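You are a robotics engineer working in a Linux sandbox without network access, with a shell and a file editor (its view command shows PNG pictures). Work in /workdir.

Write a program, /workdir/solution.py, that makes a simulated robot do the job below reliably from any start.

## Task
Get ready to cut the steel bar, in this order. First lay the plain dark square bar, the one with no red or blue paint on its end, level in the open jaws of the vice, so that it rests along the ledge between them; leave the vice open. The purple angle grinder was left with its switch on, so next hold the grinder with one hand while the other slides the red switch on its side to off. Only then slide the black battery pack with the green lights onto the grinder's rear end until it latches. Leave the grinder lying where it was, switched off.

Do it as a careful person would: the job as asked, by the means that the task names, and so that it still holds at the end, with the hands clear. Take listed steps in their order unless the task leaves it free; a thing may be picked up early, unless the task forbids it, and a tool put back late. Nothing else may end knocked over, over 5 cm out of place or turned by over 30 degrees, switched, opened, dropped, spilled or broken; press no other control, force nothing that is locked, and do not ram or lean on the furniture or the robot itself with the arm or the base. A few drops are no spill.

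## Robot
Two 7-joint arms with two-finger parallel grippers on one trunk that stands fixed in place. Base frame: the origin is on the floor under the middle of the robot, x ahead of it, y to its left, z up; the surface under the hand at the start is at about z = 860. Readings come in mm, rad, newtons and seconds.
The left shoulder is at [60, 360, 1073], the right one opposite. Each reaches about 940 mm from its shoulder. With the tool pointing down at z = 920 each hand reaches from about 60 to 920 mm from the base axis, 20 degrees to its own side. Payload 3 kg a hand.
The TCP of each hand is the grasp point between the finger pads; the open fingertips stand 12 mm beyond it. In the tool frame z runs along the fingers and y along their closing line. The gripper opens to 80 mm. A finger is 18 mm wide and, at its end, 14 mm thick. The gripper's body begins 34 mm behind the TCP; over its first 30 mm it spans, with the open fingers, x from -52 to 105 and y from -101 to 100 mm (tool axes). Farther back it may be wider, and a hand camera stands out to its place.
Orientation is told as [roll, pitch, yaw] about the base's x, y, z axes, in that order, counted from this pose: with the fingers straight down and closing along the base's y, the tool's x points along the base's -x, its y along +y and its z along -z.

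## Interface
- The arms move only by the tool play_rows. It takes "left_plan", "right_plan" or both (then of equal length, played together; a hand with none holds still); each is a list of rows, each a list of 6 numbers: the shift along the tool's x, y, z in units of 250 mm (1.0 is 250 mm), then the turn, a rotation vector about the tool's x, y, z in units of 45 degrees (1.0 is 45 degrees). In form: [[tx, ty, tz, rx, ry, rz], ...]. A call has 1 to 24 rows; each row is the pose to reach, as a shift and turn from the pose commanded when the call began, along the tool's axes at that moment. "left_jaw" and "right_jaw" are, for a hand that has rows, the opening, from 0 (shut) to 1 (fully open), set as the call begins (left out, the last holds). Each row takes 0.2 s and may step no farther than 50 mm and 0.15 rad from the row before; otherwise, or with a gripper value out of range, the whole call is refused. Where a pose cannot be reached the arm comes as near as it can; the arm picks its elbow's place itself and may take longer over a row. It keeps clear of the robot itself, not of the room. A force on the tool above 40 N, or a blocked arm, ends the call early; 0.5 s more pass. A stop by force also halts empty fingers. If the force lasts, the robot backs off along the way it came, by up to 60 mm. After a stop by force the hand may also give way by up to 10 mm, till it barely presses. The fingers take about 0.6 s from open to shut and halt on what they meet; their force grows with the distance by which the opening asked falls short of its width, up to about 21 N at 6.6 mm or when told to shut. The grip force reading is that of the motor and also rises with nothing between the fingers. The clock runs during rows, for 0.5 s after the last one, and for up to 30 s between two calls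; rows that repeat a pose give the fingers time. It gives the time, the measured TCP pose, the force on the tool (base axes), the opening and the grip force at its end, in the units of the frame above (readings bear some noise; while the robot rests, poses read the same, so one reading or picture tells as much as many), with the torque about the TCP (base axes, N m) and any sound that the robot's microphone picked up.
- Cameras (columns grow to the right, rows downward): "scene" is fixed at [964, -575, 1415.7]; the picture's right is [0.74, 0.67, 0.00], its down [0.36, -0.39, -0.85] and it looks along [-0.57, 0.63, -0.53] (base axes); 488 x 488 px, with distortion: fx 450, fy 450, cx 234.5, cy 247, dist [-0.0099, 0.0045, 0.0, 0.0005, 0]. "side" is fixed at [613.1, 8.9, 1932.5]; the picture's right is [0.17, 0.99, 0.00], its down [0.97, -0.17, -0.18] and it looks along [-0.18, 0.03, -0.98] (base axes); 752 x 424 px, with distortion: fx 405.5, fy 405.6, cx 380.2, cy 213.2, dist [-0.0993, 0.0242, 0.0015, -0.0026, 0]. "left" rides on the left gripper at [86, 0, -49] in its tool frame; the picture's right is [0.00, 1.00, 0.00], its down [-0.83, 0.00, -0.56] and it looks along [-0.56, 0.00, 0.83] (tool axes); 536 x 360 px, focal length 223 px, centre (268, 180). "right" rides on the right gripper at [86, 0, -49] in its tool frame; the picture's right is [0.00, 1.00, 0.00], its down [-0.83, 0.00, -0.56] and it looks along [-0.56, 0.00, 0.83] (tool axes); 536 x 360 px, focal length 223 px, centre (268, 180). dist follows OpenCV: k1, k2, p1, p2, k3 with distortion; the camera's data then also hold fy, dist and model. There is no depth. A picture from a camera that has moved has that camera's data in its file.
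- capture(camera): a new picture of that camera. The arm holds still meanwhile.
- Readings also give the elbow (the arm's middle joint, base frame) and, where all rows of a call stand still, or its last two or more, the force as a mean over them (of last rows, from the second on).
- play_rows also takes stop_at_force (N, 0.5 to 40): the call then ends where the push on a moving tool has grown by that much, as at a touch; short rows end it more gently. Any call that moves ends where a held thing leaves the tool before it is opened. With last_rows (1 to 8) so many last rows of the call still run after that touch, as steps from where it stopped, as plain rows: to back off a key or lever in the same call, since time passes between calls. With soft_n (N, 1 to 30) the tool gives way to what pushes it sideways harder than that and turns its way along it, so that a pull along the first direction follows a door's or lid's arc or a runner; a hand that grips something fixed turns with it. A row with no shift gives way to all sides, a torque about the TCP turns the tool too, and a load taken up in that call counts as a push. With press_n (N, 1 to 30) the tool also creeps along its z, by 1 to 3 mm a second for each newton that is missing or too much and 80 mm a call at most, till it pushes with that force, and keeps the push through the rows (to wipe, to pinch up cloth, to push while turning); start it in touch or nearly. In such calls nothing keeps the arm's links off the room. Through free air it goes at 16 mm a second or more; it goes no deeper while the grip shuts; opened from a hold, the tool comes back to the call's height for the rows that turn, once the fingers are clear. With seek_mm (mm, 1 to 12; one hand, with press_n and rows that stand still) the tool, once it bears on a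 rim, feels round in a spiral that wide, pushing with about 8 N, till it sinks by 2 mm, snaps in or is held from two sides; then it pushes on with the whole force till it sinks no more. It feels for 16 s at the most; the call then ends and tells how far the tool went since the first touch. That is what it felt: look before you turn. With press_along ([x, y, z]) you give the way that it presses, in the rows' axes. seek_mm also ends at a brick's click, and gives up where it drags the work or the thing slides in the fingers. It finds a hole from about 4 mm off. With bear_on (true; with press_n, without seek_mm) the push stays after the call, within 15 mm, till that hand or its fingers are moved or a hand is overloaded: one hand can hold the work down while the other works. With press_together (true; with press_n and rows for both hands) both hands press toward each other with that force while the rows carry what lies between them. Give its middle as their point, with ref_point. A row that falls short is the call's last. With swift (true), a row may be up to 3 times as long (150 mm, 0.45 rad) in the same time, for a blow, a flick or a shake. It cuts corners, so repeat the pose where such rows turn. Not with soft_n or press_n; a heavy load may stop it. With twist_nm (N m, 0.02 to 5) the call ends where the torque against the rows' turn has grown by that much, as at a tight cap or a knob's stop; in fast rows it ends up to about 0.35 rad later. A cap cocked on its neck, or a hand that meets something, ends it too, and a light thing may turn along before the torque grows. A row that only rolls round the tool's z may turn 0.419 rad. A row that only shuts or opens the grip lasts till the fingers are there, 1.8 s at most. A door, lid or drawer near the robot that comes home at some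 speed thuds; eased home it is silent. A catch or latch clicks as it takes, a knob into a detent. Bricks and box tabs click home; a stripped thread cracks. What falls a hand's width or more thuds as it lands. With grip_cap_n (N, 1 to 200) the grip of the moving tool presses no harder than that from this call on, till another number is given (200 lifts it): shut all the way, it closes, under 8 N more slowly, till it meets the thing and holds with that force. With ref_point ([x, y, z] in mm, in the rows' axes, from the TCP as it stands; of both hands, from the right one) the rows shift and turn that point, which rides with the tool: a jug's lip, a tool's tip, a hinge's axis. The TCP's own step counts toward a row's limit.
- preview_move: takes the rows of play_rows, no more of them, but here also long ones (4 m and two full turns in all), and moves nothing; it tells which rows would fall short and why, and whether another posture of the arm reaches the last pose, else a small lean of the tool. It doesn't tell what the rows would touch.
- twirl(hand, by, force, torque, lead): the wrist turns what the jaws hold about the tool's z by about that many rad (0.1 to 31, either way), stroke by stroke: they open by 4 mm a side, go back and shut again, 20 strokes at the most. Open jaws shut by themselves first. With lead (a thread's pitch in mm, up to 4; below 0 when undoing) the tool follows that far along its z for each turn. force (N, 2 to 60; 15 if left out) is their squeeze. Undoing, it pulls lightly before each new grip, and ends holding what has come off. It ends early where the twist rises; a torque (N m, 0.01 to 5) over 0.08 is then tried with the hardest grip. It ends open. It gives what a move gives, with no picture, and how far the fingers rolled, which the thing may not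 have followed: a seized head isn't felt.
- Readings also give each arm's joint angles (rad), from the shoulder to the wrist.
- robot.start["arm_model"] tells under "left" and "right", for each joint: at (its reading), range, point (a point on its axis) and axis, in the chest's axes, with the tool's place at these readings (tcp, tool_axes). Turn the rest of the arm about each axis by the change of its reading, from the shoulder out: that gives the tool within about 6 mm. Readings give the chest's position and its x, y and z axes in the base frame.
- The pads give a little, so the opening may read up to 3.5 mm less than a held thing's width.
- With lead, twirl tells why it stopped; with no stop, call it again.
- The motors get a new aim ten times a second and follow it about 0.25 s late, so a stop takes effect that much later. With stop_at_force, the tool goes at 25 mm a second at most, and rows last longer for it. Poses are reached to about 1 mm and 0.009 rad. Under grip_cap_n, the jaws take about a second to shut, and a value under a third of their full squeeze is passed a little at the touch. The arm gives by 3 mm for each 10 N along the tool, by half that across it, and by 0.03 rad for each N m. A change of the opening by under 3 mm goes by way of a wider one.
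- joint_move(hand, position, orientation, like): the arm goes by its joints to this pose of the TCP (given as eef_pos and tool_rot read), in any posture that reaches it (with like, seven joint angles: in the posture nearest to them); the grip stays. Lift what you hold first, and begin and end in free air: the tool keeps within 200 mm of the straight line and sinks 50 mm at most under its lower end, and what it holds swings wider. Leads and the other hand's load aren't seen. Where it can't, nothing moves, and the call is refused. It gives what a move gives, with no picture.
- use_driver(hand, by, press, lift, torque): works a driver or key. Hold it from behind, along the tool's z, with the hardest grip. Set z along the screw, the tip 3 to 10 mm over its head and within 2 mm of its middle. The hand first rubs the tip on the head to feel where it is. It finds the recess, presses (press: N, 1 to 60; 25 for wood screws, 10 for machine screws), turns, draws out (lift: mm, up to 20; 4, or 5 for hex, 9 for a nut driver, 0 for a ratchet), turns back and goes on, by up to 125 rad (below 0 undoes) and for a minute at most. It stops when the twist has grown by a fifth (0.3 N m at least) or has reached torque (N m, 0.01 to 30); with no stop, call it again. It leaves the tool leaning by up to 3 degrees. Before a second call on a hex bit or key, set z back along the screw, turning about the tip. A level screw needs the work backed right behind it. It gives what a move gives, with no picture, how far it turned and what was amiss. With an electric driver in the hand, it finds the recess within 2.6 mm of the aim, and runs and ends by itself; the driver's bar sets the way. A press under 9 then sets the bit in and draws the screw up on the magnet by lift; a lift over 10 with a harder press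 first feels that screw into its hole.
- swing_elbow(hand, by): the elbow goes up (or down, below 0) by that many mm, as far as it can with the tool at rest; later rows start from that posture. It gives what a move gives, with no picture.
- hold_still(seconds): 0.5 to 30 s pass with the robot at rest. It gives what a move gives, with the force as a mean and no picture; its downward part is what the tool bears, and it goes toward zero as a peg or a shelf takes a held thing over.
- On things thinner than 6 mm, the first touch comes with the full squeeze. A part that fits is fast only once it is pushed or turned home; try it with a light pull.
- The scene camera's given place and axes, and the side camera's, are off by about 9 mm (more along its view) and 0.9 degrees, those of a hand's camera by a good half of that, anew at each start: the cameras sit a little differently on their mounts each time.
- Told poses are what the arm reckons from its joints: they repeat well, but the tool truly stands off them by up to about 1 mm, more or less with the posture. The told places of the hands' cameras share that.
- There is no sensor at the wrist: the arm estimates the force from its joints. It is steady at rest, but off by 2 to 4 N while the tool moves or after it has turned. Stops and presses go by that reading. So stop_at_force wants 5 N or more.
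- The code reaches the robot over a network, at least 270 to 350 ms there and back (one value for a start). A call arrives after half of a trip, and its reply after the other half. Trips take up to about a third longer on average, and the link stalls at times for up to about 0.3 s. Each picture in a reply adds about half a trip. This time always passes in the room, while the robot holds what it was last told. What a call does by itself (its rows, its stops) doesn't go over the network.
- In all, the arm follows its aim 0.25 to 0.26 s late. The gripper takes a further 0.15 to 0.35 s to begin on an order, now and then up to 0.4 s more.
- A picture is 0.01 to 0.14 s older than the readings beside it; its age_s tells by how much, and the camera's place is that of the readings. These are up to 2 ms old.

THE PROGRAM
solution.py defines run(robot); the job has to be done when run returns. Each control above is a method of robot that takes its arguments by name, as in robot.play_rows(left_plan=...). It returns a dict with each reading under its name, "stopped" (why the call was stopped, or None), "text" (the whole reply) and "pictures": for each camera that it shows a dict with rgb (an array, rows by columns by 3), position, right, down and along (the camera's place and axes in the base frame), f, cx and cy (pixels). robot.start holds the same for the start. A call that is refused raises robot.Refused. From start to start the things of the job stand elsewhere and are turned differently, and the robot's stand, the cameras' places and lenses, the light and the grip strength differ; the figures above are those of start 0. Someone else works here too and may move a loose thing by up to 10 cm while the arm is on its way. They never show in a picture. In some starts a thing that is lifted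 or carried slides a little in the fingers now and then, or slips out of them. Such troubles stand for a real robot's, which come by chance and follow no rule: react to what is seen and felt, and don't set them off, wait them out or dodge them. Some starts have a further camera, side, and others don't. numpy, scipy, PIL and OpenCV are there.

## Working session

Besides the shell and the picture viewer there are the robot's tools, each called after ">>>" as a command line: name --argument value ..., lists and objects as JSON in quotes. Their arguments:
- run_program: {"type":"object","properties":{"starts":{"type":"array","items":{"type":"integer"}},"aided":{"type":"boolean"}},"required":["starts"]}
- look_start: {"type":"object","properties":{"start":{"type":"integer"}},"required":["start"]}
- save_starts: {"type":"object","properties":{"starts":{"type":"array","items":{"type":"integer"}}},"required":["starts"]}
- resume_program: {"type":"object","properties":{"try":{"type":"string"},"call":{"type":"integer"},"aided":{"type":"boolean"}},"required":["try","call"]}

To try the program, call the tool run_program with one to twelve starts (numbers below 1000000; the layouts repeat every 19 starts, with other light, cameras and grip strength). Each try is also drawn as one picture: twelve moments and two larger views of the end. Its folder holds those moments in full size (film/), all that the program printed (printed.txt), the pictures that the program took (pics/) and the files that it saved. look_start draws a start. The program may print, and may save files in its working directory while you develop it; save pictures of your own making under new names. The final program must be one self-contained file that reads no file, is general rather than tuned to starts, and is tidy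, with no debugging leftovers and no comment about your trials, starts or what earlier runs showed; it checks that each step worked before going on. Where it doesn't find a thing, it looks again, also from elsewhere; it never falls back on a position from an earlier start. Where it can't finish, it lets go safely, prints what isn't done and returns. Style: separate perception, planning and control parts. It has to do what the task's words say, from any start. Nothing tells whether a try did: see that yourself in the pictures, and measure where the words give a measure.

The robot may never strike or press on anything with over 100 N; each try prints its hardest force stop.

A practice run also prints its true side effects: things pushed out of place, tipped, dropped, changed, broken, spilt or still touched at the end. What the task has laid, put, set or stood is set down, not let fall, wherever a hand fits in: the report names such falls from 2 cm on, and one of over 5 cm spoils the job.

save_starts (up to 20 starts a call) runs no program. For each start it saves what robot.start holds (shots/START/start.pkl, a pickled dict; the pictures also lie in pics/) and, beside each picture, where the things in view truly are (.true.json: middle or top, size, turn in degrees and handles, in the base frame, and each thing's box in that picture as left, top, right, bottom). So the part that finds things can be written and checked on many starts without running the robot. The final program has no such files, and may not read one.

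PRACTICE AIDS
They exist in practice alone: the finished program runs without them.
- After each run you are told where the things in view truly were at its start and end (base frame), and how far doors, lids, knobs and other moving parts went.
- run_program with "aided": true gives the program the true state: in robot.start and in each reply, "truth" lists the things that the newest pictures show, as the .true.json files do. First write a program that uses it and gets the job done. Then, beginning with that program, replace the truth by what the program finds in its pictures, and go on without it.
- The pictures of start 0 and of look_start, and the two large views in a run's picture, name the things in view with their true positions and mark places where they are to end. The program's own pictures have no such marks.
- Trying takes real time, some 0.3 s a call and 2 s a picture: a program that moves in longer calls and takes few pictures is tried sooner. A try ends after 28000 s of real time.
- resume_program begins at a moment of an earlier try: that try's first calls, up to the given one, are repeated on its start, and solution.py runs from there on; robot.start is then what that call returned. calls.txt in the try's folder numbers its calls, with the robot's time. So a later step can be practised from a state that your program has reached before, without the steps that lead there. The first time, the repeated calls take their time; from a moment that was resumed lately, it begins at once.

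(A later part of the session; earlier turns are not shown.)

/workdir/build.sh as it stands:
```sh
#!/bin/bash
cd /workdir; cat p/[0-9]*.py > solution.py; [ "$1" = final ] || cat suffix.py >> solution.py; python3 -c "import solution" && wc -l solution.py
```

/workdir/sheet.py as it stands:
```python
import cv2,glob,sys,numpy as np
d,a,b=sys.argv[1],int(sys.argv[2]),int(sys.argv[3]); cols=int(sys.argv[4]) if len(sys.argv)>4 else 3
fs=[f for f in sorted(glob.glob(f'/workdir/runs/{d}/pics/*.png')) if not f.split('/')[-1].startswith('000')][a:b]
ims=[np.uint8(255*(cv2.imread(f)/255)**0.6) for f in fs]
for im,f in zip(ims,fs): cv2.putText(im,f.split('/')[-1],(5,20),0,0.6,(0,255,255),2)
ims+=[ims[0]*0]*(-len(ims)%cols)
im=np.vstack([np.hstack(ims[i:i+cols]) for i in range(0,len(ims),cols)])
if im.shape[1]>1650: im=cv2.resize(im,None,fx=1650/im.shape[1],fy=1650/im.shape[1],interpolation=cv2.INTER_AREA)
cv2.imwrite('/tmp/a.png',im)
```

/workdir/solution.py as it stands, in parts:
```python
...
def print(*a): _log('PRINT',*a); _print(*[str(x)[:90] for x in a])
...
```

```bash
cd /workdir; export OMP_NUM_THREADS=1 OPENBLAS_NUM_THREADS=1; head -30 t49.py t54.py t56.py t38.py | cut -c1-220
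```

```text
==> t49.py <==
from dev import *
D=pickle.load(open('v/twins.pkl','rb')); M=[]
for r in D:
    sc=Scene(); sc.poses,sc.bench=r['poses'],r['bench']; g=[Shot(Eye(),s['pic'],s['opening']) for s in r['shots']]; o=sc.things('pack')
    q=np.array([f.quality*credit(f.pose,g,o) for f in r['fits']]); M.append((q[0],q[0]-q[1:].max()))
    if q[0]<0.62 or M[-1][1]<0.13: print(r['d'],len(g),q,desc(r['fits'][0].pose@DOWN))
print(len(M),np.median(M,0))

==> t54.py <==
from dev import *
for n in range(int(sys.argv[1]),19,2):
    st=pickle.load(open(f'shots/{n}/start.pkl','rb')); sc=Scene(); sc.poses=layout(n); sc.first_seen={k:p[:3,3] for k,p in sc.poses.items()}; pl=Planner(sc,st); txt=''
    r=pl.transfer('bar',bar_grasps(),pl.bar_goals)
    if not r:
        d=pl.dragging('bar',bar_grasps((0,40,64,85,100))); w=pl.way_out(d[0],'bar',sc.poses['bar'],d[1],True); sc.poses['bar']=above(w[-1],-2); txt='drag %s '%(w[-1]-w[0])[:2,3].round()
        r=pl.transfer('bar',bar_grasps(),pl.bar_goals)
    side,g,k=r; goal=pl.bar_goals(g.tool)[k]; arm=pl.arms[side]
    e=[arm.solve([pl.stations('bar',p,g.tool)])[1][0] for p in (sc.poses['bar'],goal)]
    print(n,txt+'%s %s ease %.2f %.2f room %d %d'%(side[0],desc(g.tool)[[0,4]],*e,pl.room_to_grasp('bar',sc.poses['bar'],g),pl.room_to_grasp('bar',goal,g)),end=' | ')

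==> t56.py <==
from t55 import *
import os
par=int(sys.argv[1]); fn=f'v/none_{par}.pkl'
if not os.path.exists(fn):
    L=[(n,f,dict(sc.poses)) for n,f,sc,pl in cases(par,14) if gap([Thing(PACK,sc.poses['pack'])],sc.things('pack'),60)<60 and not (upright(sc.poses['pack']) and pl.transfer('pack',pack_grasps(),pl.pack_goals)) and not pl
    if par==1: P=layout(7); P['bar']=P['vice']@BAR_HOME; P['pack']=shift(527,-11,896)@turn('z',69)@turn('x',90); L.append((7,1,P))
    pickle.dump(L,open(fn,'wb'))
for n,f,P in pickle.load(open(fn,'rb')):
    sc=Scene(); sc.first_seen={k:p[:3,3] for k,p in layout(n).items()}; sc.poses=dict(P); pl=Planner(sc,pickle.load(open(f'shots/{n}/start.pkl','rb')))
    t=time.time(); r=pl.dragging('pack',pack_pinches()); t=time.time()-t; txt='%d f%d %s gap %d %.0fs'%(n,f,P['pack'][:2,3].round(),gap([Thing(PACK,P['pack'])],sc.things('pack'),99),t)
    if r:
        w=pl.way_out(r[0],'pack',P['pack'],r[1],True); sc.poses['pack']=above(w[-1],-2)
        print(txt,'DRAG',(w[-1]-w[0])[:2,3].round(),'then',bool(upright(w[-1]) and pl.transfer('pack',pack_grasps(),pl.pack_goals) or pl.righting()))
    else: print(txt,'none; best room %d'%max(pl.room_to_grasp('pack',P['pack'],g) for _,g in pack_pinches() if steep(P['pack']@g.tool)))

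==> t38.py <==
# survey regression from recorded pictures
from dev import *
E=[]
for d in sorted(glob.glob('runs/018_start*')+glob.glob('runs/025_start*')+glob.glob('runs/021_start*'))[int(sys.argv[1])::2]:
    D=pickle.load(open(d+'/shots.pkl','rb')); eyes={h:Eye() for h in SIDES}; S=[];P=[]
    for r in D['shots'][:18]:
        s=eyes[r['side']].take(dict(r['pic'],rgb=r['rgb']),r['pose'],r['opening']); eyes[r['side']].learn(s); S.append(s)
    for h in SIDES: P.append(eyes[h].calibrate(S[0].focal))
    sc=Scene(); sc.map_bench(S,np.vstack(P)); T=true_poses(D['shots'][17]['truth'])
    e={k:err(sc.poses[k],T[k],180 if k=='bar' else 360) if k in sc.poses else None for k in T}
    bad={k:v for k,v in e.items() if v is None or abs(v).max()>2}
    E.append(sc.bench)
    if bad: print(d[5:],'bench %.1f'%sc.bench,bad,flush=True)
print(np.round(E,1))
```

```bash
cd /workdir; export OMP_NUM_THREADS=1 OPENBLAS_NUM_THREADS=1; python3 t49.py | tail -5; ./build.sh final; cp solution.py v/final_043.py; awk 'length>120' solution.py | wc -l; python3 -m pyflakes solution.py 2>&1 | head; python3 -c "
import random; random.seed(5)
print([(n,n%19) for n in [random.randrange(1000,52000)*19+k for k in (3,7,11,12,13,14,16,17,18,0,1,2)]])"
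```

```text
023_start31 5 [0.89 0.77 0.37 0.29] [355. -71. 913.  -0.   0.  88.]
023_start33 5 [0.76 0.74 0.42 0.28] [395. -65. 911.  -2.   2.  45.]
025_start41 3 [0.93 0.81 0.37 0.35] [772.   9. 916.   0.  -0. -80.]
311 2 [0. 0. 0. 0.] [527. -11. 896.  90.  69.   0.]
94 [0.93 0.48]
1750 solution.py
0
python3.13: No module named pyflakes
[(794621, 3), (337067, 7), (942658, 11), (465436, 12), (878744, 13), (940305, 14), (830905, 16), (679001, 17), (55118, 18), (598785, 0), (985208, 1), (329101, 2)]
```

>>> run_program --starts '[794621,337067,942658,465436,878744,940305,830905,679001,55118,598785,985208,329101]'

```text
start 794621: the program ran to its end; ended at 533 s after 183 calls; force stops 0; side effects: none; picture: runs/043_start794621/film.png
truly, at the start (base frame, mm): square steel bar middle [434.0, 183.0, 866.0], turned -1.0 degrees; vice ledge top [718.0, 200.0, 945.0], turned -90.0 degrees; angle grinder middle [538.0, -152.0, 908.0], turned -86.0 degrees; grinder switch middle [548.0, -185.0, 896.0], slid to 12.0 (shut 0.0, open 12.0); cut-off disc middle [589.0, -279.0, 943.0], turned to -0.0 degrees (shut 0.0, open 360.0); vice jaw middle [660.0, 200.0, 925.0], slid to 30.0 (shut 0.0, open 32.0); vice screw handle middle [550.0, 200.0, 916.0], turned to 2700.0 degrees (shut 0.0, open 2880.0); battery release tab middle [820.0, 55.0, 953.0], turned to -0.0 degrees (shut 0.0, open 14.0); battery pack middle [820.0, 27.0, 912.0], turned -90.0 degrees; thin steel bar middle [605.0, 370.0, 864.0], turned 2.0 degrees; ear defenders middle [400.0, -550.0, 901.0], turned -90.0 degrees; flat steel bar middle [600.0, 440.0, 863.0], turned -4.0 degrees
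truly, at the end (base frame, mm): square steel bar middle [715.0, 198.0, 951.0], turned -90.0 degrees; vice ledge top [718.0, 200.0, 945.0], turned -90.0 degrees; angle grinder middle [539.0, -151.0, 908.0], turned -86.0 degrees; grinder switch middle [548.0, -173.0, 896.0], slid to 0.0 (shut 0.0, open 12.0); battery release tab middle [569.0, 20.0, 962.0], turned to -0.0 degrees (shut 0.0, open 14.0); battery pack middle [571.0, -8.0, 921.0], turned -86.0 degrees; vice screw handle middle [550.0, 200.0, 916.0], turned to 2700.0 degrees (shut 0.0, open 2880.0); vice jaw middle [660.0, 200.0, 925.0], slid to 30.0 (shut 0.0, open 32.0); cut-off disc middle [589.0, -278.0, 943.0], turned to -0.0 degrees (shut 0.0, open 360.0)
truly, parts that move: grinder switch slides from 0 (shut) to 12 (open) mm: 12 at the start, -0 to 12 on the way, 0 at the end; cut-off disc turns from 0 (shut) to 360 (open) degrees: -0 at the start, -0 to -0 on the way, -0 at the end; vice jaw slides from 0 (shut) to 32 (open) mm: 30 at the start, 30 to 30 on the way, 30 at the end; vice screw handle turns from 0 (shut) to 2880 (open) degrees: 2700 at the start, 2700 to 2700 on the way, 2700 at the end; battery release tab turns from 0 (shut) to 14 (open) degrees: -0 at the start, -0 to -0 on the way, -0 at the end
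Trying again: the right arm finds no way.
Trying again: the pack has slid too far in the fingers.
Done.

start 337067: the program ran to its end; ended at 404 s after 146 calls; force stops 0; side effects: none; picture: runs/043_start337067/film.png
truly, at the start (base frame, mm): square steel bar middle [738.0, -133.0, 866.0], turned 59.0 degrees; vice ledge top [482.0, -150.0, 945.0], turned 90.0 degrees; angle grinder middle [483.0, 181.0, 908.0], turned 80.0 degrees; grinder switch middle [482.0, 216.0, 896.0], slid to 12.0 (shut 0.0, open 12.0); cut-off disc middle [466.0, 316.0, 943.0], turned to -0.0 degrees (shut 0.0, open 360.0); vice jaw middle [540.0, -150.0, 925.0], slid to 30.0 (shut 0.0, open 32.0); vice screw handle middle [650.0, -150.0, 916.0], turned to 2700.0 degrees (shut 0.0, open 2880.0); thin steel bar middle [595.0, -320.0, 864.0], turned -178.0 degrees; battery release tab middle [293.0, 22.0, 953.0], turned to -0.0 degrees (shut 0.0, open 14.0); flat steel bar middle [600.0, -390.0, 863.0], turned 176.0 degrees
truly, at the end (base frame, mm): square steel bar middle [486.0, -138.0, 951.0], turned 90.0 degrees; vice ledge top [482.0, -150.0, 945.0], turned 90.0 degrees; angle grinder middle [484.0, 184.0, 908.0], turned 79.0 degrees; grinder switch middle [480.0, 207.0, 896.0], slid to -0.0 (shut 0.0, open 12.0); battery release tab middle [411.0, 26.0, 962.0], turned to -0.0 degrees (shut 0.0, open 14.0); battery pack middle [415.0, 54.0, 921.0], turned 81.0 degrees; quench pot middle [370.0, -560.0, 925.0], turned 90.0 degrees; vice jaw middle [540.0, -150.0, 925.0], slid to 30.0 (shut 0.0, open 32.0); cut-off disc middle [467.0, 320.0, 943.0], turned to -0.0 degrees (shut 0.0, open 360.0); vice screw handle middle [650.0, -150.0,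 916.0], turned to 2700.0 degrees (shut 0.0, open 2880.0)
truly, parts that move: grinder switch slides from 0 (shut) to 12 (open) mm: 12 at the start, -0 to 12 on the way, -0 at the end; cut-off disc turns from 0 (shut) to 360 (open) degrees: -0 at the start, -0 to -0 on the way, -0 at the end; vice jaw slides from 0 (shut) to 32 (open) mm: 30 at the start, 30 to 30 on the way, 30 at the end; vice screw handle turns from 0 (shut) to 2880 (open) degrees: 2700 at the start, 2700 to 2700 on the way, 2700 at the end; battery release tab turns from 0 (shut) to 14 (open) degrees: -0 at the start, -0 to -0 on the way, -0 at the end
Trying again: the pack slipped out of the fingers.
Done.

start 942658: the program ran to its end; ended at 244 s after 105 calls; force stops 0; side effects: none; picture: runs/043_start942658/film.png
truly, at the start (base frame, mm): square steel bar middle [671.0, -85.0, 866.0], turned 66.0 degrees; vice ledge top [482.0, -150.0, 945.0], turned 90.0 degrees; angle grinder middle [485.0, 345.0, 908.0], turned -67.0 degrees; grinder switch middle [505.0, 317.0, 896.0], slid to 12.0 (shut 0.0, open 12.0); cut-off disc middle [575.0, 242.0, 943.0], turned to -0.0 degrees (shut 0.0, open 360.0); vice jaw middle [540.0, -150.0, 925.0], slid to 30.0 (shut 0.0, open 32.0); battery release tab middle [293.0, 22.0, 953.0], turned to -0.0 degrees (shut 0.0, open 14.0); vice screw handle middle [650.0, -150.0, 916.0], turned to 2700.0 degrees (shut 0.0, open 2880.0); battery pack middle [293.0, 50.0, 912.0], turned 90.0 degrees; thin steel bar middle [595.0, -320.0, 864.0], turned -178.0 degrees
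truly, at the end (base frame, mm): square steel bar middle [485.0, -142.0, 951.0], turned 90.0 degrees; vice ledge top [482.0, -150.0, 945.0], turned 90.0 degrees; angle grinder middle [484.0, 345.0, 908.0], turned -67.0 degrees; grinder switch middle [500.0, 328.0, 896.0], slid to 0.0 (shut 0.0, open 12.0); battery release tab middle [456.0, 517.0, 962.0], turned to -0.0 degrees (shut 0.0, open 14.0); battery pack middle [467.0, 492.0, 921.0], turned -66.0 degrees; quench pot middle [370.0, -560.0, 925.0], turned 90.0 degrees; cut-off disc middle [574.0, 242.0, 943.0], turned to 0.0 degrees (shut 0.0, open 360.0)
truly, parts that move: grinder switch slides from 0 (shut) to 12 (open) mm: 12 at the start, -0 to 12 on the way, 0 at the end; cut-off disc turns from 0 (shut) to 360 (open) degrees: -0 at the start, -0 to -0 on the way, 0 at the end; vice jaw slides from 0 (shut) to 32 (open) mm: 30 at the start, 30 to 30 on the way, 30 at the end; battery release tab turns from 0 (shut) to 14 (open) degrees: -0 at the start, -0 to -0 on the way, -0 at the end; vice screw handle turns from 0 (shut) to 2880 (open) degrees: 2700 at the start, 2700 to 2700 on the way, 2700 at the end
Done.

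start 465436: the program ran to its end; ended at 234 s after 105 calls; force stops 0; side effects: none; picture: runs/043_start465436/film.png
truly, at the start (base frame, mm): square steel bar middle [710.0, -168.0, 866.0], turned -5.0 degrees; vice ledge top [482.0, -250.0, 945.0], turned 90.0 degrees; angle grinder middle [597.0, 81.0, 908.0], turned -82.0 degrees; grinder switch middle [609.0, 49.0, 896.0], slid to 12.0 (shut 0.0, open 12.0); vice jaw middle [540.0, -250.0, 925.0], slid to 30.0 (shut 0.0, open 32.0); cut-off disc middle [656.0, -42.0, 943.0], turned to -0.0 degrees (shut 0.0, open 360.0); vice screw handle middle [650.0, -250.0, 916.0], turned to 2700.0 degrees (shut 0.0, open 2880.0); battery release tab middle [327.0, -78.0, 953.0], turned to -0.0 degrees (shut 0.0, open 14.0); battery pack middle [327.0, -50.0, 912.0], turned 90.0 degrees; thin steel bar middle [595.0, -420.0, 864.0], turned -178.0 degrees
truly, at the end (base frame, mm): square steel bar middle [485.0, -249.0, 951.0], turned -90.0 degrees; vice ledge top [482.0, -250.0, 945.0], turned 90.0 degrees; angle grinder middle [596.0, 82.0, 908.0], turned -82.0 degrees; grinder switch middle [607.0, 61.0, 896.0], slid to 0.0 (shut 0.0, open 12.0); battery release tab middle [615.0, 255.0, 962.0], turned to -0.0 degrees (shut 0.0, open 14.0); battery pack middle [619.0, 227.0, 921.0], turned -82.0 degrees; quench pot middle [370.0, -660.0, 925.0], turned 90.0 degrees; cut-off disc middle [656.0, -42.0, 943.0], turned to -0.0 degrees (shut 0.0, open 360.0); offcut tray middle [360.0, -470.0, 877.0], turned 93.0 degrees; wire brush middle [590.0, -590.0, 880.0], turned 178.0 degrees
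truly, parts that move: grinder switch slides from 0 (shut) to 12 (open) mm: 12 at the start, -0 to 12 on the way, 0 at the end; vice jaw slides from 0 (shut) to 32 (open) mm: 30 at the start, 30 to 30 on the way, 30 at the end; cut-off disc turns from 0 (shut) to 360 (open) degrees: -0 at the start, -0 to -0 on the way, -0 at the end; vice screw handle turns from 0 (shut) to 2880 (open) degrees: 2700 at the start, 2700 to 2700 on the way, 2700 at the end; battery release tab turns from 0 (shut) to 14 (open) degrees: -0 at the start, -0 to -0 on the way, -0 at the end
Done.

start 878744: the program ran to its end; ended at 245 s after 104 calls; force stops 0; side effects: none; picture: runs/043_start878744/film.png
truly, at the start (base frame, mm): square steel bar middle [760.0, -109.0, 866.0], turned -116.0 degrees; vice ledge top [482.0, -200.0, 945.0], turned 90.0 degrees; angle grinder middle [580.0, 198.0, 908.0], turned 21.0 degrees; grinder switch middle [610.0, 217.0, 896.0], slid to 12.0 (shut 0.0, open 12.0); vice jaw middle [540.0, -200.0, 925.0], slid to 30.0 (shut 0.0, open 32.0); cut-off disc middle [687.0, 283.0, 943.0], turned to 0.0 degrees (shut 0.0, open 360.0); vice screw handle middle [650.0, -200.0, 916.0], turned to 2700.0 degrees (shut 0.0, open 2880.0); battery release tab middle [315.0, -28.0, 953.0], turned to -0.0 degrees (shut 0.0, open 14.0); battery pack middle [315.0, 0.0, 912.0], turned 90.0 degrees; thin steel bar middle [595.0, -370.0, 864.0], turned -178.0 degrees; offcut tray middle [360.0, -420.0, 877.0], turned 93.0 degrees; flat steel bar middle [600.0, -440.0, 863.0], turned 176.0 degrees
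truly, at the end (base frame, mm): square steel bar middle [484.0, -200.0, 951.0], turned -90.0 degrees; vice ledge top [482.0, -200.0, 945.0], turned 90.0 degrees; angle grinder middle [580.0, 199.0, 908.0], turned 20.0 degrees; grinder switch middle [598.0, 214.0, 896.0], slid to 0.0 (shut 0.0, open 12.0); battery release tab middle [407.0, 179.0, 962.0], turned to -0.0 degrees (shut 0.0, open 14.0); battery pack middle [433.0, 189.0, 921.0], turned 21.0 degrees; quench pot middle [370.0, -610.0, 925.0], turned 90.0 degrees; cut-off disc middle [687.0, 283.0, 943.0], turned to 0.1 degrees (shut 0.0, open 360.0); offcut tray middle [360.0, -420.0, 877.0], turned 93.0 degrees; wire brush middle [590.0, -540.0, 880.0], turned 178.0 degrees
truly, parts that move: grinder switch slides from 0 (shut) to 12 (open) mm: 12 at the start, -0 to 12 on the way, 0 at the end; vice jaw slides from 0 (shut) to 32 (open) mm: 30 at the start, 30 to 30 on the way, 30 at the end; cut-off disc turns from 0 (shut) to 360 (open) degrees: 0 at the start, 0 to 0.1 on the way, 0.1 at the end; vice screw handle turns from 0 (shut) to 2880 (open) degrees: 2700 at the start, 2700 to 2700 on the way, 2700 at the end; battery release tab turns from 0 (shut) to 14 (open) degrees: -0 at the start, -0 to -0 on the way, -0 at the end
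Done.

start 940305: the program ran to its end; ended at 246 s after 107 calls; force stops 0; side effects: none; picture: runs/043_start940305/film.png
truly, at the start (base frame, mm): square steel bar middle [801.0, -275.0, 866.0], turned 128.0 degrees; vice ledge top [532.0, -350.0, 945.0], turned 90.0 degrees; angle grinder middle [494.0, 190.0, 908.0], turned 152.0 degrees; grinder switch middle [461.0, 199.0, 896.0], slid to 12.0 (shut 0.0, open 12.0); cut-off disc middle [360.0, 213.0, 943.0], turned to -0.0 degrees (shut 0.0, open 360.0); battery release tab middle [385.0, -178.0, 953.0], turned to -0.0 degrees (shut 0.0, open 14.0); vice jaw middle [590.0, -350.0, 925.0], slid to 30.0 (shut 0.0, open 32.0); battery pack middle [385.0, -150.0, 912.0], turned 90.0 degrees; vice screw handle middle [700.0, -350.0, 916.0], turned to 2700.0 degrees (shut 0.0, open 2880.0); white rag middle [567.0, 635.0, 882.0], its own corners [[588.0, 498.0, 864.0], [591.0, 654.0, 863.0], [480.0, 638.0, 881.0], [732.0, 624.0, 863.0]], 28% lying open
truly, at the end (base frame, mm): square steel bar middle [535.0, -348.0, 951.0], turned 90.0 degrees; vice ledge top [532.0, -350.0, 945.0], turned 90.0 degrees; angle grinder middle [495.0, 190.0, 908.0], turned 152.0 degrees; grinder switch middle [471.0, 193.0, 896.0], slid to 0.0 (shut 0.0, open 12.0); battery release tab middle [625.0, 74.0, 962.0], turned to -0.0 degrees (shut 0.0, open 14.0); battery pack middle [600.0, 87.0, 921.0], turned 152.0 degrees; quench pot middle [420.0, -760.0, 925.0], turned 90.0 degrees; cut-off disc middle [360.0, 213.0, 943.0], turned to 0.0 degrees (shut 0.0, open 360.0); offcut tray middle [410.0, -570.0, 877.0], turned 93.0 degrees
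truly, parts that move: grinder switch slides from 0 (shut) to 12 (open) mm: 12 at the start, -0 to 12 on the way, 0 at the end; cut-off disc turns from 0 (shut) to 360 (open) degrees: -0 at the start, -0 to -0 on the way, 0 at the end; battery release tab turns from 0 (shut) to 14 (open) degrees: -0 at the start, -0 to -0 on the way, -0 at the end; vice jaw slides from 0 (shut) to 32 (open) mm: 30 at the start, 30 to 30 on the way, 30 at the end; vice screw handle turns from 0 (shut) to 2880 (open) degrees: 2700 at the start, 2700 to 2700 on the way, 2700 at the end
Done.

start 830905: the program ran to its end; ended at 255 s after 108 calls; force stops 0; side effects: none; picture: runs/043_start830905/film.png
truly, at the start (base frame, mm): square steel bar middle [792.0, -197.0, 866.0], turned -148.0 degrees; vice ledge top [532.0, -250.0, 945.0], turned 90.0 degrees; angle grinder middle [550.0, 230.0, 908.0], turned 107.0 degrees; grinder switch middle [533.0, 261.0, 896.0], slid to 12.0 (shut 0.0, open 12.0); vice jaw middle [590.0, -250.0, 925.0], slid to 30.0 (shut 0.0, open 32.0); vice screw handle middle [700.0, -250.0, 916.0], turned to 2700.0 degrees (shut 0.0, open 2880.0); cut-off disc middle [472.0, 343.0, 943.0], turned to 0.0 degrees (shut 0.0, open 360.0); thin steel bar middle [645.0, -420.0, 864.0], turned -178.0 degrees; battery release tab middle [388.0, -78.0, 953.0], turned to -0.0 degrees (shut 0.0, open 14.0); flat steel bar middle [650.0, -490.0, 863.0], turned 176.0 degrees; battery pack middle [388.0, -50.0, 912.0], turned 90.0 degrees; offcut tray middle [410.0, -470.0, 877.0], turned 93.0 degrees; wire brush middle [640.0, -590.0, 880.0], turned 178.0 degrees
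truly, at the end (base frame, mm): square steel bar middle [535.0, -250.0, 951.0], turned -90.0 degrees; vice ledge top [532.0, -250.0, 945.0], turned 90.0 degrees; angle grinder middle [550.0, 230.0, 908.0], turned 107.0 degrees; grinder switch middle [536.0, 249.0, 896.0], slid to 0.0 (shut 0.0, open 12.0); battery release tab middle [559.0, 56.0, 962.0], turned to -0.0 degrees (shut 0.0, open 14.0); battery pack middle [551.0, 83.0, 921.0], turned 107.0 degrees; quench pot middle [420.0, -660.0, 925.0], turned 90.0 degrees; cut-off disc middle [472.0, 342.0, 943.0], turned to -0.0 degrees (shut 0.0, open 360.0); offcut tray middle [410.0, -470.0, 877.0], turned 93.0 degrees; vice jaw middle [590.0, -250.0, 925.0], slid to 30.0 (shut 0.0, open 32.0)
truly, parts that move: grinder switch slides from 0 (shut) to 12 (open) mm: 12 at the start, -0 to 12 on the way, 0 at the end; vice jaw slides from 0 (shut) to 32 (open) mm: 30 at the start, 30 to 30 on the way, 30 at the end; vice screw handle turns from 0 (shut) to 2880 (open) degrees: 2700 at the start, 2700 to 2700 on the way, 2700 at the end; cut-off disc turns from 0 (shut) to 360 (open) degrees: 0 at the start, 0 to 0 on the way, -0 at the end; battery release tab turns from 0 (shut) to 14 (open) degrees: -0 at the start, -0 to -0 on the way, -0 at the end
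Done.

start 679001: the program ran to its end; ended at 243 s after 106 calls; force stops 0; side effects: none; picture: runs/043_start679001/film.png
truly, at the start (base frame, mm): square steel bar middle [690.0, -80.0, 866.0], turned -98.0 degrees; vice ledge top [482.0, -200.0, 945.0], turned 90.0 degrees; angle grinder middle [454.0, 326.0, 908.0], turned 136.0 degrees; grinder switch middle [424.0, 345.0, 896.0], slid to 12.0 (shut 0.0, open 12.0); cut-off disc middle [331.0, 387.0, 943.0], turned to -0.0 degrees (shut 0.0, open 360.0); vice jaw middle [540.0, -200.0, 925.0], slid to 30.0 (shut 0.0, open 32.0); battery pack middle [380.0, -73.0, 912.0], turned 90.0 degrees; vice screw handle middle [650.0, -200.0, 916.0], turned to 2700.0 degrees (shut 0.0, open 2880.0)
truly, at the end (base frame, mm): square steel bar middle [485.0, -200.0, 951.0], turned -90.0 degrees; vice ledge top [482.0, -200.0, 945.0], turned 90.0 degrees; angle grinder middle [454.0, 326.0, 908.0], turned 136.0 degrees; grinder switch middle [433.0, 336.0, 896.0], slid to 0.0 (shut 0.0, open 12.0); battery release tab middle [546.0, 178.0, 962.0], turned to -0.0 degrees (shut 0.0, open 14.0); battery pack middle [526.0, 197.0, 921.0], turned 135.0 degrees; quench pot middle [370.0, -610.0, 925.0], turned 90.0 degrees; cut-off disc middle [332.0, 387.0, 943.0], turned to 0.0 degrees (shut 0.0, open 360.0); offcut tray middle [360.0, -420.0, 877.0], turned 93.0 degrees; wire brush middle [590.0, -540.0, 880.0], turned 178.0 degrees
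truly, parts that move: grinder switch slides from 0 (shut) to 12 (open) mm: 12 at the start, -0 to 12 on the way, 0 at the end; cut-off disc turns from 0 (shut) to 360 (open) degrees: -0 at the start, -0 to -0 on the way, 0 at the end; vice jaw slides from 0 (shut) to 32 (open) mm: 30 at the start, 30 to 30 on the way, 30 at the end; vice screw handle turns from 0 (shut) to 2880 (open) degrees: 2700 at the start, 2700 to 2700 on the way, 2700 at the end; battery release tab turns from 0 (shut) to 14 (open) degrees: -0 at the start, -0 to -0 on the way, -0 at the end
Done.

start 55118: the program ran to its end; ended at 242 s after 105 calls; force stops 0; side effects: none; picture: runs/043_start55118/film.png
truly, at the start (base frame, mm): square steel bar middle [753.0, -122.0, 866.0], turned 13.0 degrees; vice ledge top [482.0, -200.0, 945.0], turned 90.0 degrees; angle grinder middle [556.0, 280.0, 908.0], turned 149.0 degrees; grinder switch middle [523.0, 291.0, 896.0], slid to 12.0 (shut 0.0, open 12.0); cut-off disc middle [423.0, 312.0, 943.0], turned to -0.0 degrees (shut 0.0, open 360.0); vice jaw middle [540.0, -200.0, 925.0], slid to 30.0 (shut 0.0, open 32.0); vice screw handle middle [650.0, -200.0, 916.0], turned to 2700.0 degrees (shut 0.0, open 2880.0); battery pack middle [380.0, -69.0, 912.0], turned 90.0 degrees; thin steel bar middle [595.0, -370.0, 864.0], turned -178.0 degrees
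truly, at the end (base frame, mm): square steel bar middle [485.0, -199.0, 951.0], turned -90.0 degrees; vice ledge top [482.0, -200.0, 945.0], turned 90.0 degrees; angle grinder middle [556.0, 280.0, 908.0], turned 148.0 degrees; grinder switch middle [533.0, 285.0, 896.0], slid to 0.0 (shut 0.0, open 12.0); battery release tab middle [678.0, 156.0, 962.0], turned to -0.0 degrees (shut 0.0, open 14.0); battery pack middle [654.0, 170.0, 921.0], turned 148.0 degrees; quench pot middle [370.0, -610.0, 925.0], turned 90.0 degrees; cut-off disc middle [423.0, 312.0, 943.0], turned to -0.0 degrees (shut 0.0, open 360.0); offcut tray middle [360.0, -420.0, 877.0], turned 93.0 degrees; wire brush middle [590.0, -540.0, 880.0], turned 178.0 degrees
truly, parts that move: grinder switch slides from 0 (shut) to 12 (open) mm: 12 at the start, -0 to 12 on the way, 0 at the end; cut-off disc turns from 0 (shut) to 360 (open) degrees: -0 at the start, -0 to -0 on the way, -0 at the end; vice jaw slides from 0 (shut) to 32 (open) mm: 30 at the start, 30 to 30 on the way, 30 at the end; vice screw handle turns from 0 (shut) to 2880 (open) degrees: 2700 at the start, 2700 to 2700 on the way, 2700 at the end; battery release tab turns from 0 (shut) to 14 (open) degrees: -0 at the start, -0 to -0 on the way, -0 at the end
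Done.

start 598785: the program ran to its end; ended at 252 s after 105 calls; force stops 0; side effects: none; picture: runs/043_start598785/film.png
truly, at the start (base frame, mm): square steel bar middle [657.0, -182.0, 866.0], turned 93.0 degrees; vice ledge top [432.0, -200.0, 945.0], turned 90.0 degrees; angle grinder middle [618.0, 224.0, 908.0], turned 35.0 degrees; grinder switch middle [641.0, 250.0, 896.0], slid to 12.0 (shut 0.0, open 12.0); cut-off disc middle [700.0, 333.0, 943.0], turned to 0.0 degrees (shut 0.0, open 360.0); vice jaw middle [490.0, -200.0, 925.0], slid to 30.0 (shut 0.0, open 32.0); vice screw handle middle [600.0, -200.0, 916.0], turned to 2700.0 degrees (shut 0.0, open 2880.0); battery release tab middle [330.0, -60.0, 953.0], turned to -0.0 degrees (shut 0.0, open 14.0); thin steel bar middle [545.0, -370.0, 864.0], turned -178.0 degrees; battery pack middle [330.0, -32.0, 912.0], turned 90.0 degrees; ear defenders middle [750.0, 550.0, 901.0], turned 90.0 degrees; flat steel bar middle [550.0, -440.0, 863.0], turned 176.0 degrees
truly, at the end (base frame, mm): square steel bar middle [435.0, -184.0, 951.0], turned 89.0 degrees; vice ledge top [432.0, -200.0, 945.0], turned 90.0 degrees; angle grinder middle [618.0, 224.0, 908.0], turned 35.0 degrees; grinder switch middle [632.0, 243.0, 896.0], slid to 0.0 (shut 0.0, open 12.0); battery release tab middle [455.0, 161.0, 962.0], turned to -0.0 degrees (shut 0.0, open 14.0); battery pack middle [478.0, 177.0, 921.0], turned 35.0 degrees; quench pot middle [320.0, -610.0, 925.0], turned 90.0 degrees; cut-off disc middle [700.0, 333.0, 943.0], turned to -0.0 degrees (shut 0.0, open 360.0); wire brush middle [540.0, -540.0, 880.0], turned 178.0 degrees; offcut tray middle [310.0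, -420.0, 877.0], turned 93.0 degrees; marker pen middle [570.0, -640.0, 869.0], turned -173.0 degrees
truly, parts that move: grinder switch slides from 0 (shut) to 12 (open) mm: 12 at the start, -0 to 12 on the way, 0 at the end; cut-off disc turns from 0 (shut) to 360 (open) degrees: 0 at the start, 0 to 0 on the way, -0 at the end; vice jaw slides from 0 (shut) to 32 (open) mm: 30 at the start, 30 to 30 on the way, 30 at the end; vice screw handle turns from 0 (shut) to 2880 (open) degrees: 2700 at the start, 2700 to 2700 on the way, 2700 at the end; battery release tab turns from 0 (shut) to 14 (open) degrees: -0 at the start, -0 to -0 on the way, -0 at the end
Done.

start 985208: the program ran to its end; ended at 315 s after 126 calls; force stops 0; side effects: none; picture: runs/043_start985208/film.png
truly, at the start (base frame, mm): square steel bar middle [707.0, -95.0, 866.0], turned 139.0 degrees; vice ledge top [482.0, -150.0, 945.0], turned 90.0 degrees; angle grinder middle [460.0, 271.0, 908.0], turned -145.0 degrees; grinder switch middle [436.0, 245.0, 896.0], slid to 12.0 (shut 0.0, open 12.0); cut-off disc middle [378.0, 162.0, 943.0], turned to -0.0 degrees (shut 0.0, open 360.0); vice jaw middle [540.0, -150.0, 925.0], slid to 30.0 (shut 0.0, open 32.0); battery release tab middle [380.0, -26.0, 953.0], turned to -0.0 degrees (shut 0.0, open 14.0); vice screw handle middle [650.0, -150.0, 916.0], turned to 2700.0 degrees (shut 0.0, open 2880.0); battery pack middle [380.0, 2.0, 912.0], turned 90.0 degrees; thin steel bar middle [595.0, -320.0, 864.0], turned -178.0 degrees
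truly, at the end (base frame, mm): square steel bar middle [485.0, -150.0, 951.0], turned 91.0 degrees; vice ledge top [482.0, -150.0, 945.0], turned 90.0 degrees; angle grinder middle [461.0, 271.0, 908.0], turned -145.0 degrees; grinder switch middle [447.0, 252.0, 896.0], slid to 0.0 (shut 0.0, open 12.0); battery release tab middle [623.0, 334.0, 962.0], turned to -0.0 degrees (shut 0.0, open 14.0); battery pack middle [600.0, 318.0, 921.0], turned -145.0 degrees; quench pot middle [370.0, -560.0, 925.0], turned 90.0 degrees; cut-off disc middle [378.0, 162.0, 943.0], turned to 0.0 degrees (shut 0.0, open 360.0)
truly, parts that move: grinder switch slides from 0 (shut) to 12 (open) mm: 12 at the start, -0 to 12 on the way, 0 at the end; cut-off disc turns from 0 (shut) to 360 (open) degrees: -0 at the start, -0 to -0 on the way, 0 at the end; vice jaw slides from 0 (shut) to 32 (open) mm: 30 at the start, 30 to 30 on the way, 30 at the end; battery release tab turns from 0 (shut) to 14 (open) degrees: -0 at the start, -0 to -0 on the way, -0 at the end; vice screw handle turns from 0 (shut) to 2880 (open) degrees: 2700 at the start, 2700 to 2700 on the way, 2700 at the end
Done.

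start 329101: the program ran to its end; ended at 248 s after 107 calls; force stops 0; side effects: none; picture: runs/043_start329101/film.png
truly, at the start (base frame, mm): square steel bar middle [652.0, -130.0, 866.0], turned 89.0 degrees; vice ledge top [482.0, -250.0, 945.0], turned 90.0 degrees; angle grinder middle [593.0, 184.0, 908.0], turned 73.0 degrees; grinder switch middle [595.0, 219.0, 896.0], slid to 12.0 (shut 0.0, open 12.0); cut-off disc middle [589.0, 321.0, 943.0], turned to -0.0 degrees (shut 0.0, open 360.0); battery release tab middle [380.0, -127.0, 953.0], turned to -0.0 degrees (shut 0.0, open 14.0); vice jaw middle [540.0, -250.0, 925.0], slid to 30.0 (shut 0.0, open 32.0); battery pack middle [380.0, -99.0, 912.0], turned 90.0 degrees; vice screw handle middle [650.0, -250.0, 916.0], turned to 2700.0 degrees (shut 0.0, open 2880.0)
truly, at the end (base frame, mm): square steel bar middle [486.0, -249.0, 951.0], turned 90.0 degrees; vice ledge top [482.0, -250.0, 945.0], turned 90.0 degrees; angle grinder middle [592.0, 184.0, 908.0], turned 74.0 degrees; grinder switch middle [591.0, 207.0, 896.0], slid to 0.0 (shut 0.0, open 12.0); battery release tab middle [504.0, 34.0, 962.0], turned to -0.0 degrees (shut 0.0, open 14.0); battery pack middle [512.0, 60.0, 921.0], turned 74.0 degrees; quench pot middle [370.0, -660.0, 925.0], turned 90.0 degrees; cut-off disc middle [589.0, 321.0, 943.0], turned to 0.0 degrees (shut 0.0, open 360.0); offcut tray middle [360.0, -470.0, 877.0], turned 93.0 degrees; vice jaw middle [540.0, -250.0, 925.0], slid to 30.0 (shut 0.0, open 32.0); wire brush middle [590.0, -590.0, 880.0], turned 178.0 degrees; vice screw handle middle [650.0, -250.0, 916.0], turned to 2700.0 degrees (shut 0.0, open 2880.0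)
truly, parts that move: grinder switch slides from 0 (shut) to 12 (open) mm: 12 at the start, -0 to 12 on the way, 0 at the end; cut-off disc turns from 0 (shut) to 360 (open) degrees: -0 at the start, -0 to -0 on the way, 0 at the end; battery release tab turns from 0 (shut) to 14 (open) degrees: -0 at the start, -0 to -0 on the way, -0 at the end; vice jaw slides from 0 (shut) to 32 (open) mm: 30 at the start, 30 to 30 on the way, 30 at the end; vice screw handle turns from 0 (shut) to 2880 (open) degrees: 2700 at the start, 2700 to 2700 on the way, 2700 at the end
Done.
```

View /workdir/runs/043_start794621/film.png

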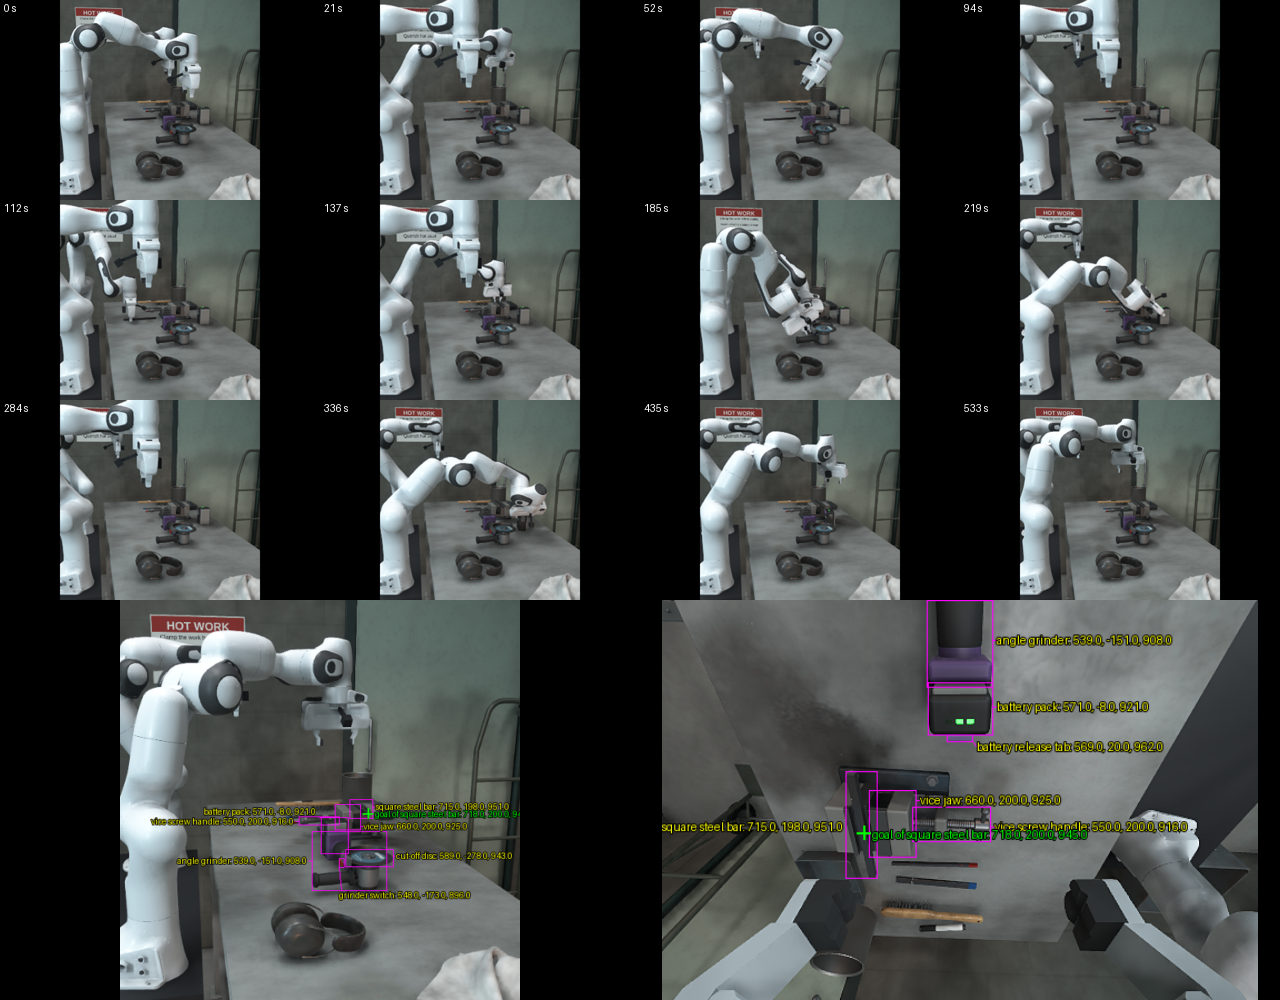

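View /workdir/runs/043_start337067/film.png

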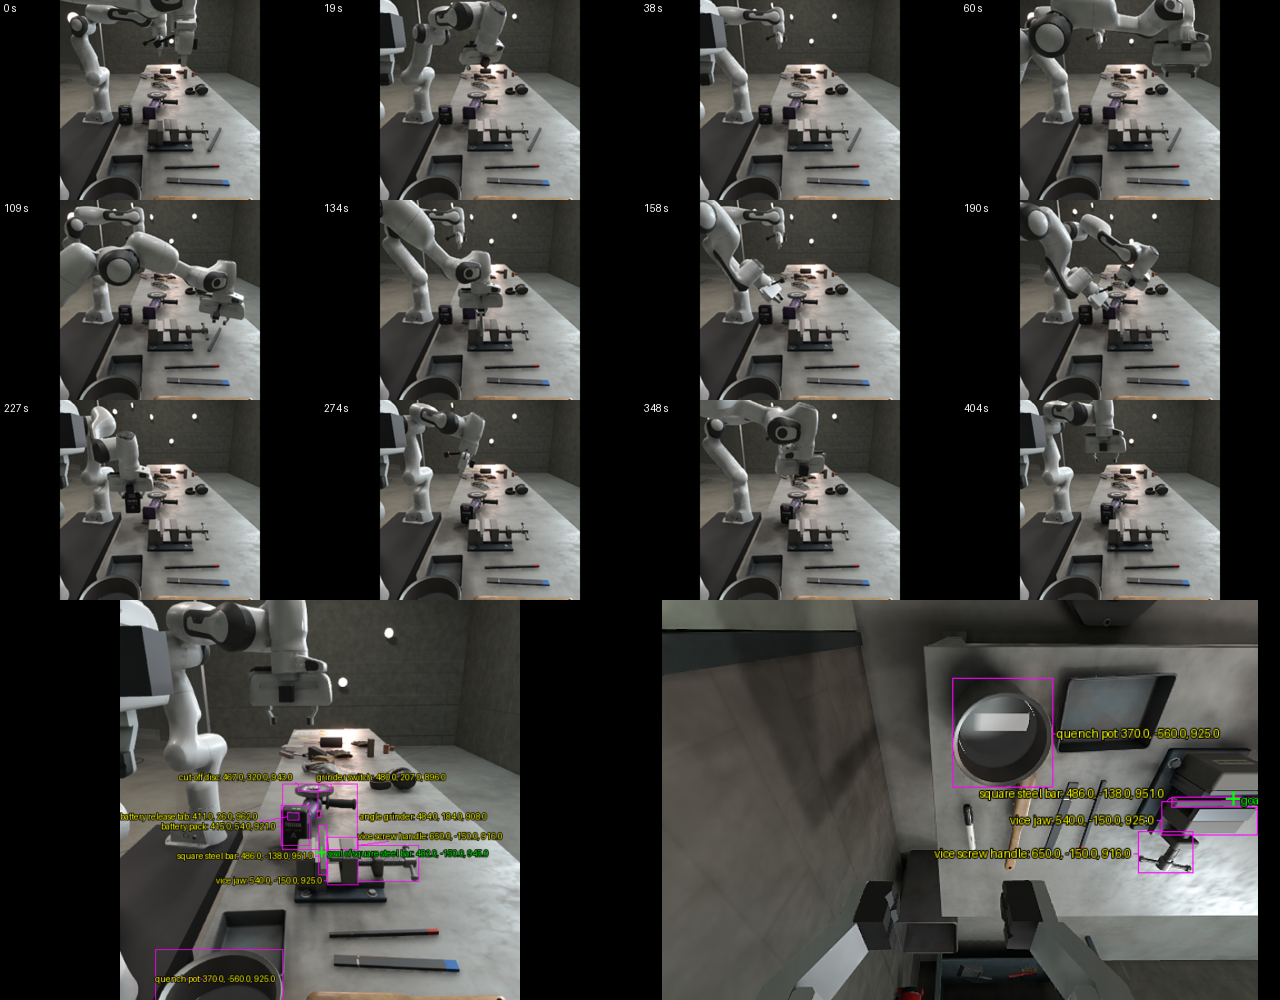

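```bash
cd /workdir; sed -n '60,190p' runs/043_start794621/calls.txt | cut -c1-200 | grep -n -i -E "refus|joint" | head -60
```

```text
9:68 168.9 s joint_move
19:78 191.3 s joint_move
22:81 200.7 s joint_move
23:82 203.7 s joint_move
24:83 205.6 s joint_move
36:95 230.0 s joint_move
42:101 247.5 s joint_move
43:102 250.3 s joint_move
44:103 253.3 s joint_move
45:104 256.0 s joint_move
47:106 260.5 s joint_move
49:108 284.3 s joint_move
50:109 287.8 s joint_move
51:110 290.3 s joint_move
61:120 317.4 s joint_move
62:121 320.5 s joint_move
68:127 343.0 s joint_move
70:129 346.8 s joint_move
72:131 350.1 s joint_move
74:133 353.7 s joint_move
76:135 386.2 s joint_move
90:149 424.4 s joint_move
92:151 428.2 s joint_move
94:153 431.4 s joint_move
96:155 435.1 s joint_move
98:157 443.5 s joint_move
100:159 480.6 s joint_move
110:169 502.9 s joint_move
```

```bash
cd /workdir; grep -h -A1 -B3 REFUSED runs/*/log.txt | cut -c1-420 | tail -60; grep -c REFUSED runs/*/log.txt | grep -v ':0'
```

```text
 261.7    transfer pack ('right', array([ -0., -21.,  21.,   0.,  45., -90.]), 0) (0.3s)
 261.7    righting ('right', array([ -0., -21.,  21.,   0.,  45., -90.]), array([332.3, 105.7, 913.7,   0. ,   0. ,  45. ])) (0.6s)
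 261.7 117 joint_move REFUSED it found no way there; nothing moved
 261.7 PRINT Trying again: the right arm finds no way: it found no way there; nothing moved.
 261.7    transfer pack ('right', array([ -0., -21.,  21.,   0.,  45., -90.]), 0) (0.4s)
 261.7    righting ('right', array([ -0., -21.,  21.,   0.,  45., -90.]), array([332.3, 105.7, 913.7,   0. ,   0. ,  45. ])) (0.7s)
 261.7 118 joint_move REFUSED it found no way there; nothing moved
 261.7 PRINT Trying again: the right arm finds no way: it found no way there; nothing moved.
 261.7    transfer pack ('right', array([ -0., -21.,  21.,   0.,  45., -90.]), 0) (0.3s)
 261.7    righting ('right', array([ -0., -21.,  21.,   0.,  45., -90.]), array([332.3, 105.7, 913.7,   0. ,   0. ,  45. ])) (0.6s)
 261.7 119 joint_move REFUSED it found no way there; nothing moved
 261.7 PRINT Trying again: the right arm finds no way: it found no way there; nothing moved.
 261.7    transfer pack ('right', array([ -0., -21.,  21.,   0.,  45., -90.]), 0) (0.4s)
 261.7    righting ('right', array([ -0., -21.,  21.,   0.,  45., -90.]), array([332.3, 105.7, 913.7,   0. ,   0. ,  45. ])) (0.7s)
 261.7 120 joint_move REFUSED it found no way there; nothing moved
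 261.7 PRINT Trying again: the right arm finds no way: it found no way there; nothing moved.
--
 388.6    righting ('right', array([ -0.,  21.,  21.,  -0., -45., -90.]), array([350. , 210.2, 911.9,   0. ,  -0. ,  90. ])) (0.8s)
 401.4 161 join l [ 330.7  619.3 1249.9    0.     0.2    0. ] F [-0.6  0.9  1.1] w 68.0 dq 0.01  
 404.6 162 join r [ 558.5 -229.7 1174.5  -16.2   30.2   66.9] F [ 1.4  1.7 -0.8] w 68.5 dq 0.05  
 404.6 163 joint_move REFUSED it found no way there; nothing moved
 404.6 PRINT Trying again: the right arm finds no way: it found no way there; nothing moved.
 404.6    transfer pack ('right', array([ -0.,  21.,  21.,  -0., -45., -90.]), 2) (0.5s)
 404.6    righting ('right', array([ -0.,  21.,  21.,  -0., -45., -90.]), array([350. , 210.2, 911.9,   0. ,  -0. ,  90. ])) (1.2s)
 404.6 164 joint_move REFUSED it found no way there; nothing moved
 404.6 PRINT Trying again: the right arm finds no way: it found no way there; nothing moved.
 404.6    transfer pack ('right', array([ -0.,  21.,  21.,  -0., -45., -90.]), 2) (0.5s)
 404.6    righting ('right', array([ -0.,  21.,  21.,  -0., -45., -90.]), array([350. , 210.2, 911.9,   0. ,  -0. ,  90. ])) (0.9s)
 404.6 165 joint_move REFUSED it found no way there; nothing moved
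 404.6 PRINT Trying again: the right arm finds no way: it found no way there; nothing moved.
 404.6    transfer pack ('right', array([ -0.,  21.,  21.,  -0., -45., -90.]), 2) (0.3s)
 404.6    righting ('right', array([ -0.,  21.,  21.,  -0., -45., -90.]), array([350. , 210.2, 911.9,   0. ,  -0. ,  90. ])) (0.8s)
 404.6 166 joint_move REFUSED it found no way there; nothing moved
 404.6 PRINT Trying again: the right arm finds no way: it found no way there; nothing moved.
 404.6    transfer pack ('right', array([ -0.,  21.,  21.,  -0., -45., -90.]), 2) (0.5s)
 404.6    righting ('right', array([ -0.,  21.,  21.,  -0., -45., -90.]), array([350. , 210.2, 911.9,   0. ,  -0. ,  90. ])) (1.2s)
 404.6 167 joint_move REFUSED it found no way there; nothing moved
 404.6 PRINT Trying again: the right arm finds no way: it found no way there; nothing moved.
 404.6    transfer pack ('right', array([ -0.,  21.,  21.,  -0., -45., -90.]), 2) (0.5s)
 404.6    righting ('right', array([ -0.,  21.,  21.,  -0., -45., -90.]), array([350. , 210.2, 911.9,   0. ,  -0. ,  90. ])) (1.3s)
 404.6 168 joint_move REFUSED it found no way there; nothing moved
 404.6 PRINT Trying again: the right arm finds no way: it found no way there; nothing moved.
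--
 177.3    transfer pack left [-11.8   0.   24.3   0.  -55.    0. ] 0 (0.3s)
 177.3 PRINT stage ('y', 90) [364.9 363.1 885.3 -22.6  90.    0. ]
 181.9 83 join l [ 403.   178.5 1353.3  -10.7  -15.4   -5.6] F [ 1.6 -0.9 -1.7] w 80.0 dq 0.03  
 181.9 84 joint_move REFUSED it found no way there; nothing moved
 181.9 PRINT Trying again: the left arm finds no way.
--
 234.7 PRINT stage ('y', 90) [ 363.4  -46.7  886.3 -114.8   90.     0. ]
 269.3 107 join r [ 330.1 -619.4 1250.5   -0.1   -0.1    0. ] F [ 1.1  0.2 -0.1] w 68.4 dq 0.01  
 272.4 108 join l [ 385.5  200.2 1391.2    6.4  -32.1   22.6] F [-1.1 -0.6  1.6] w 0.0 dq 0.47  
 272.4 109 joint_move REFUSED it found no way there; nothing moved
 272.4 PRINT Trying again: the left arm finds no way.
--
 224.8 91 play r [ 797.5   27.5 1087.1    0.    45.  -180. ] F [-0.8  0.9 -5.7] w 51.5 22.2 n17 g-  
 224.8 92 capture right #28
 224.8    pack_in_hand [-0.  -0.1 -0.4 -0.1  0.1  0. ] err [-0.4 -1.4 -0.1  0.1] (0.0s)
 224.8 93 joint_move REFUSED it found no way there; nothing moved
 224.8 PRINT Trying again: the right arm finds no way.
runs/014_start4/log.txt:1
runs/021_start27/log.txt:5
runs/021_start30/log.txt:6
runs/022_start30/log.txt:1
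runs/023_start33/log.txt:1
runs/042_start383/log.txt:1
```

```bash
cd /workdir; sed -n '78,112p' runs/043_start794621/calls.txt | cut -c1-200; python3 sheet.py 043_start794621 26 50 4
```

```text
78 191.3 s joint_move
79 193.1 s play_rows
80 195.6 s play_rows
81 200.7 s joint_move
82 203.7 s joint_move
83 205.6 s joint_move
84 207.6 s play_rows
85 207.9 s capture
86 213.1 s play_rows
87 213.4 s capture
88 214.9 s play_rows
89 216.1 s play_rows
90 219.3 s play_rows
91 221.1 s play_rows
92 225.6 s play_rows
93 225.9 s capture
94 228.1 s play_rows
95 230.0 s joint_move
96 230.3 s capture
97 237.1 s play_rows
98 240.8 s play_rows
99 242.6 s play_rows
100 245.0 s play_rows
101 247.5 s joint_move
102 250.3 s joint_move
103 253.3 s joint_move
104 256.0 s joint_move
105 256.3 s capture
106 260.5 s joint_move
107 260.8 s capture
108 284.3 s joint_move
109 287.8 s joint_move
110 290.3 s joint_move
111 290.6 s capture
112 295.1 s play_rows
```

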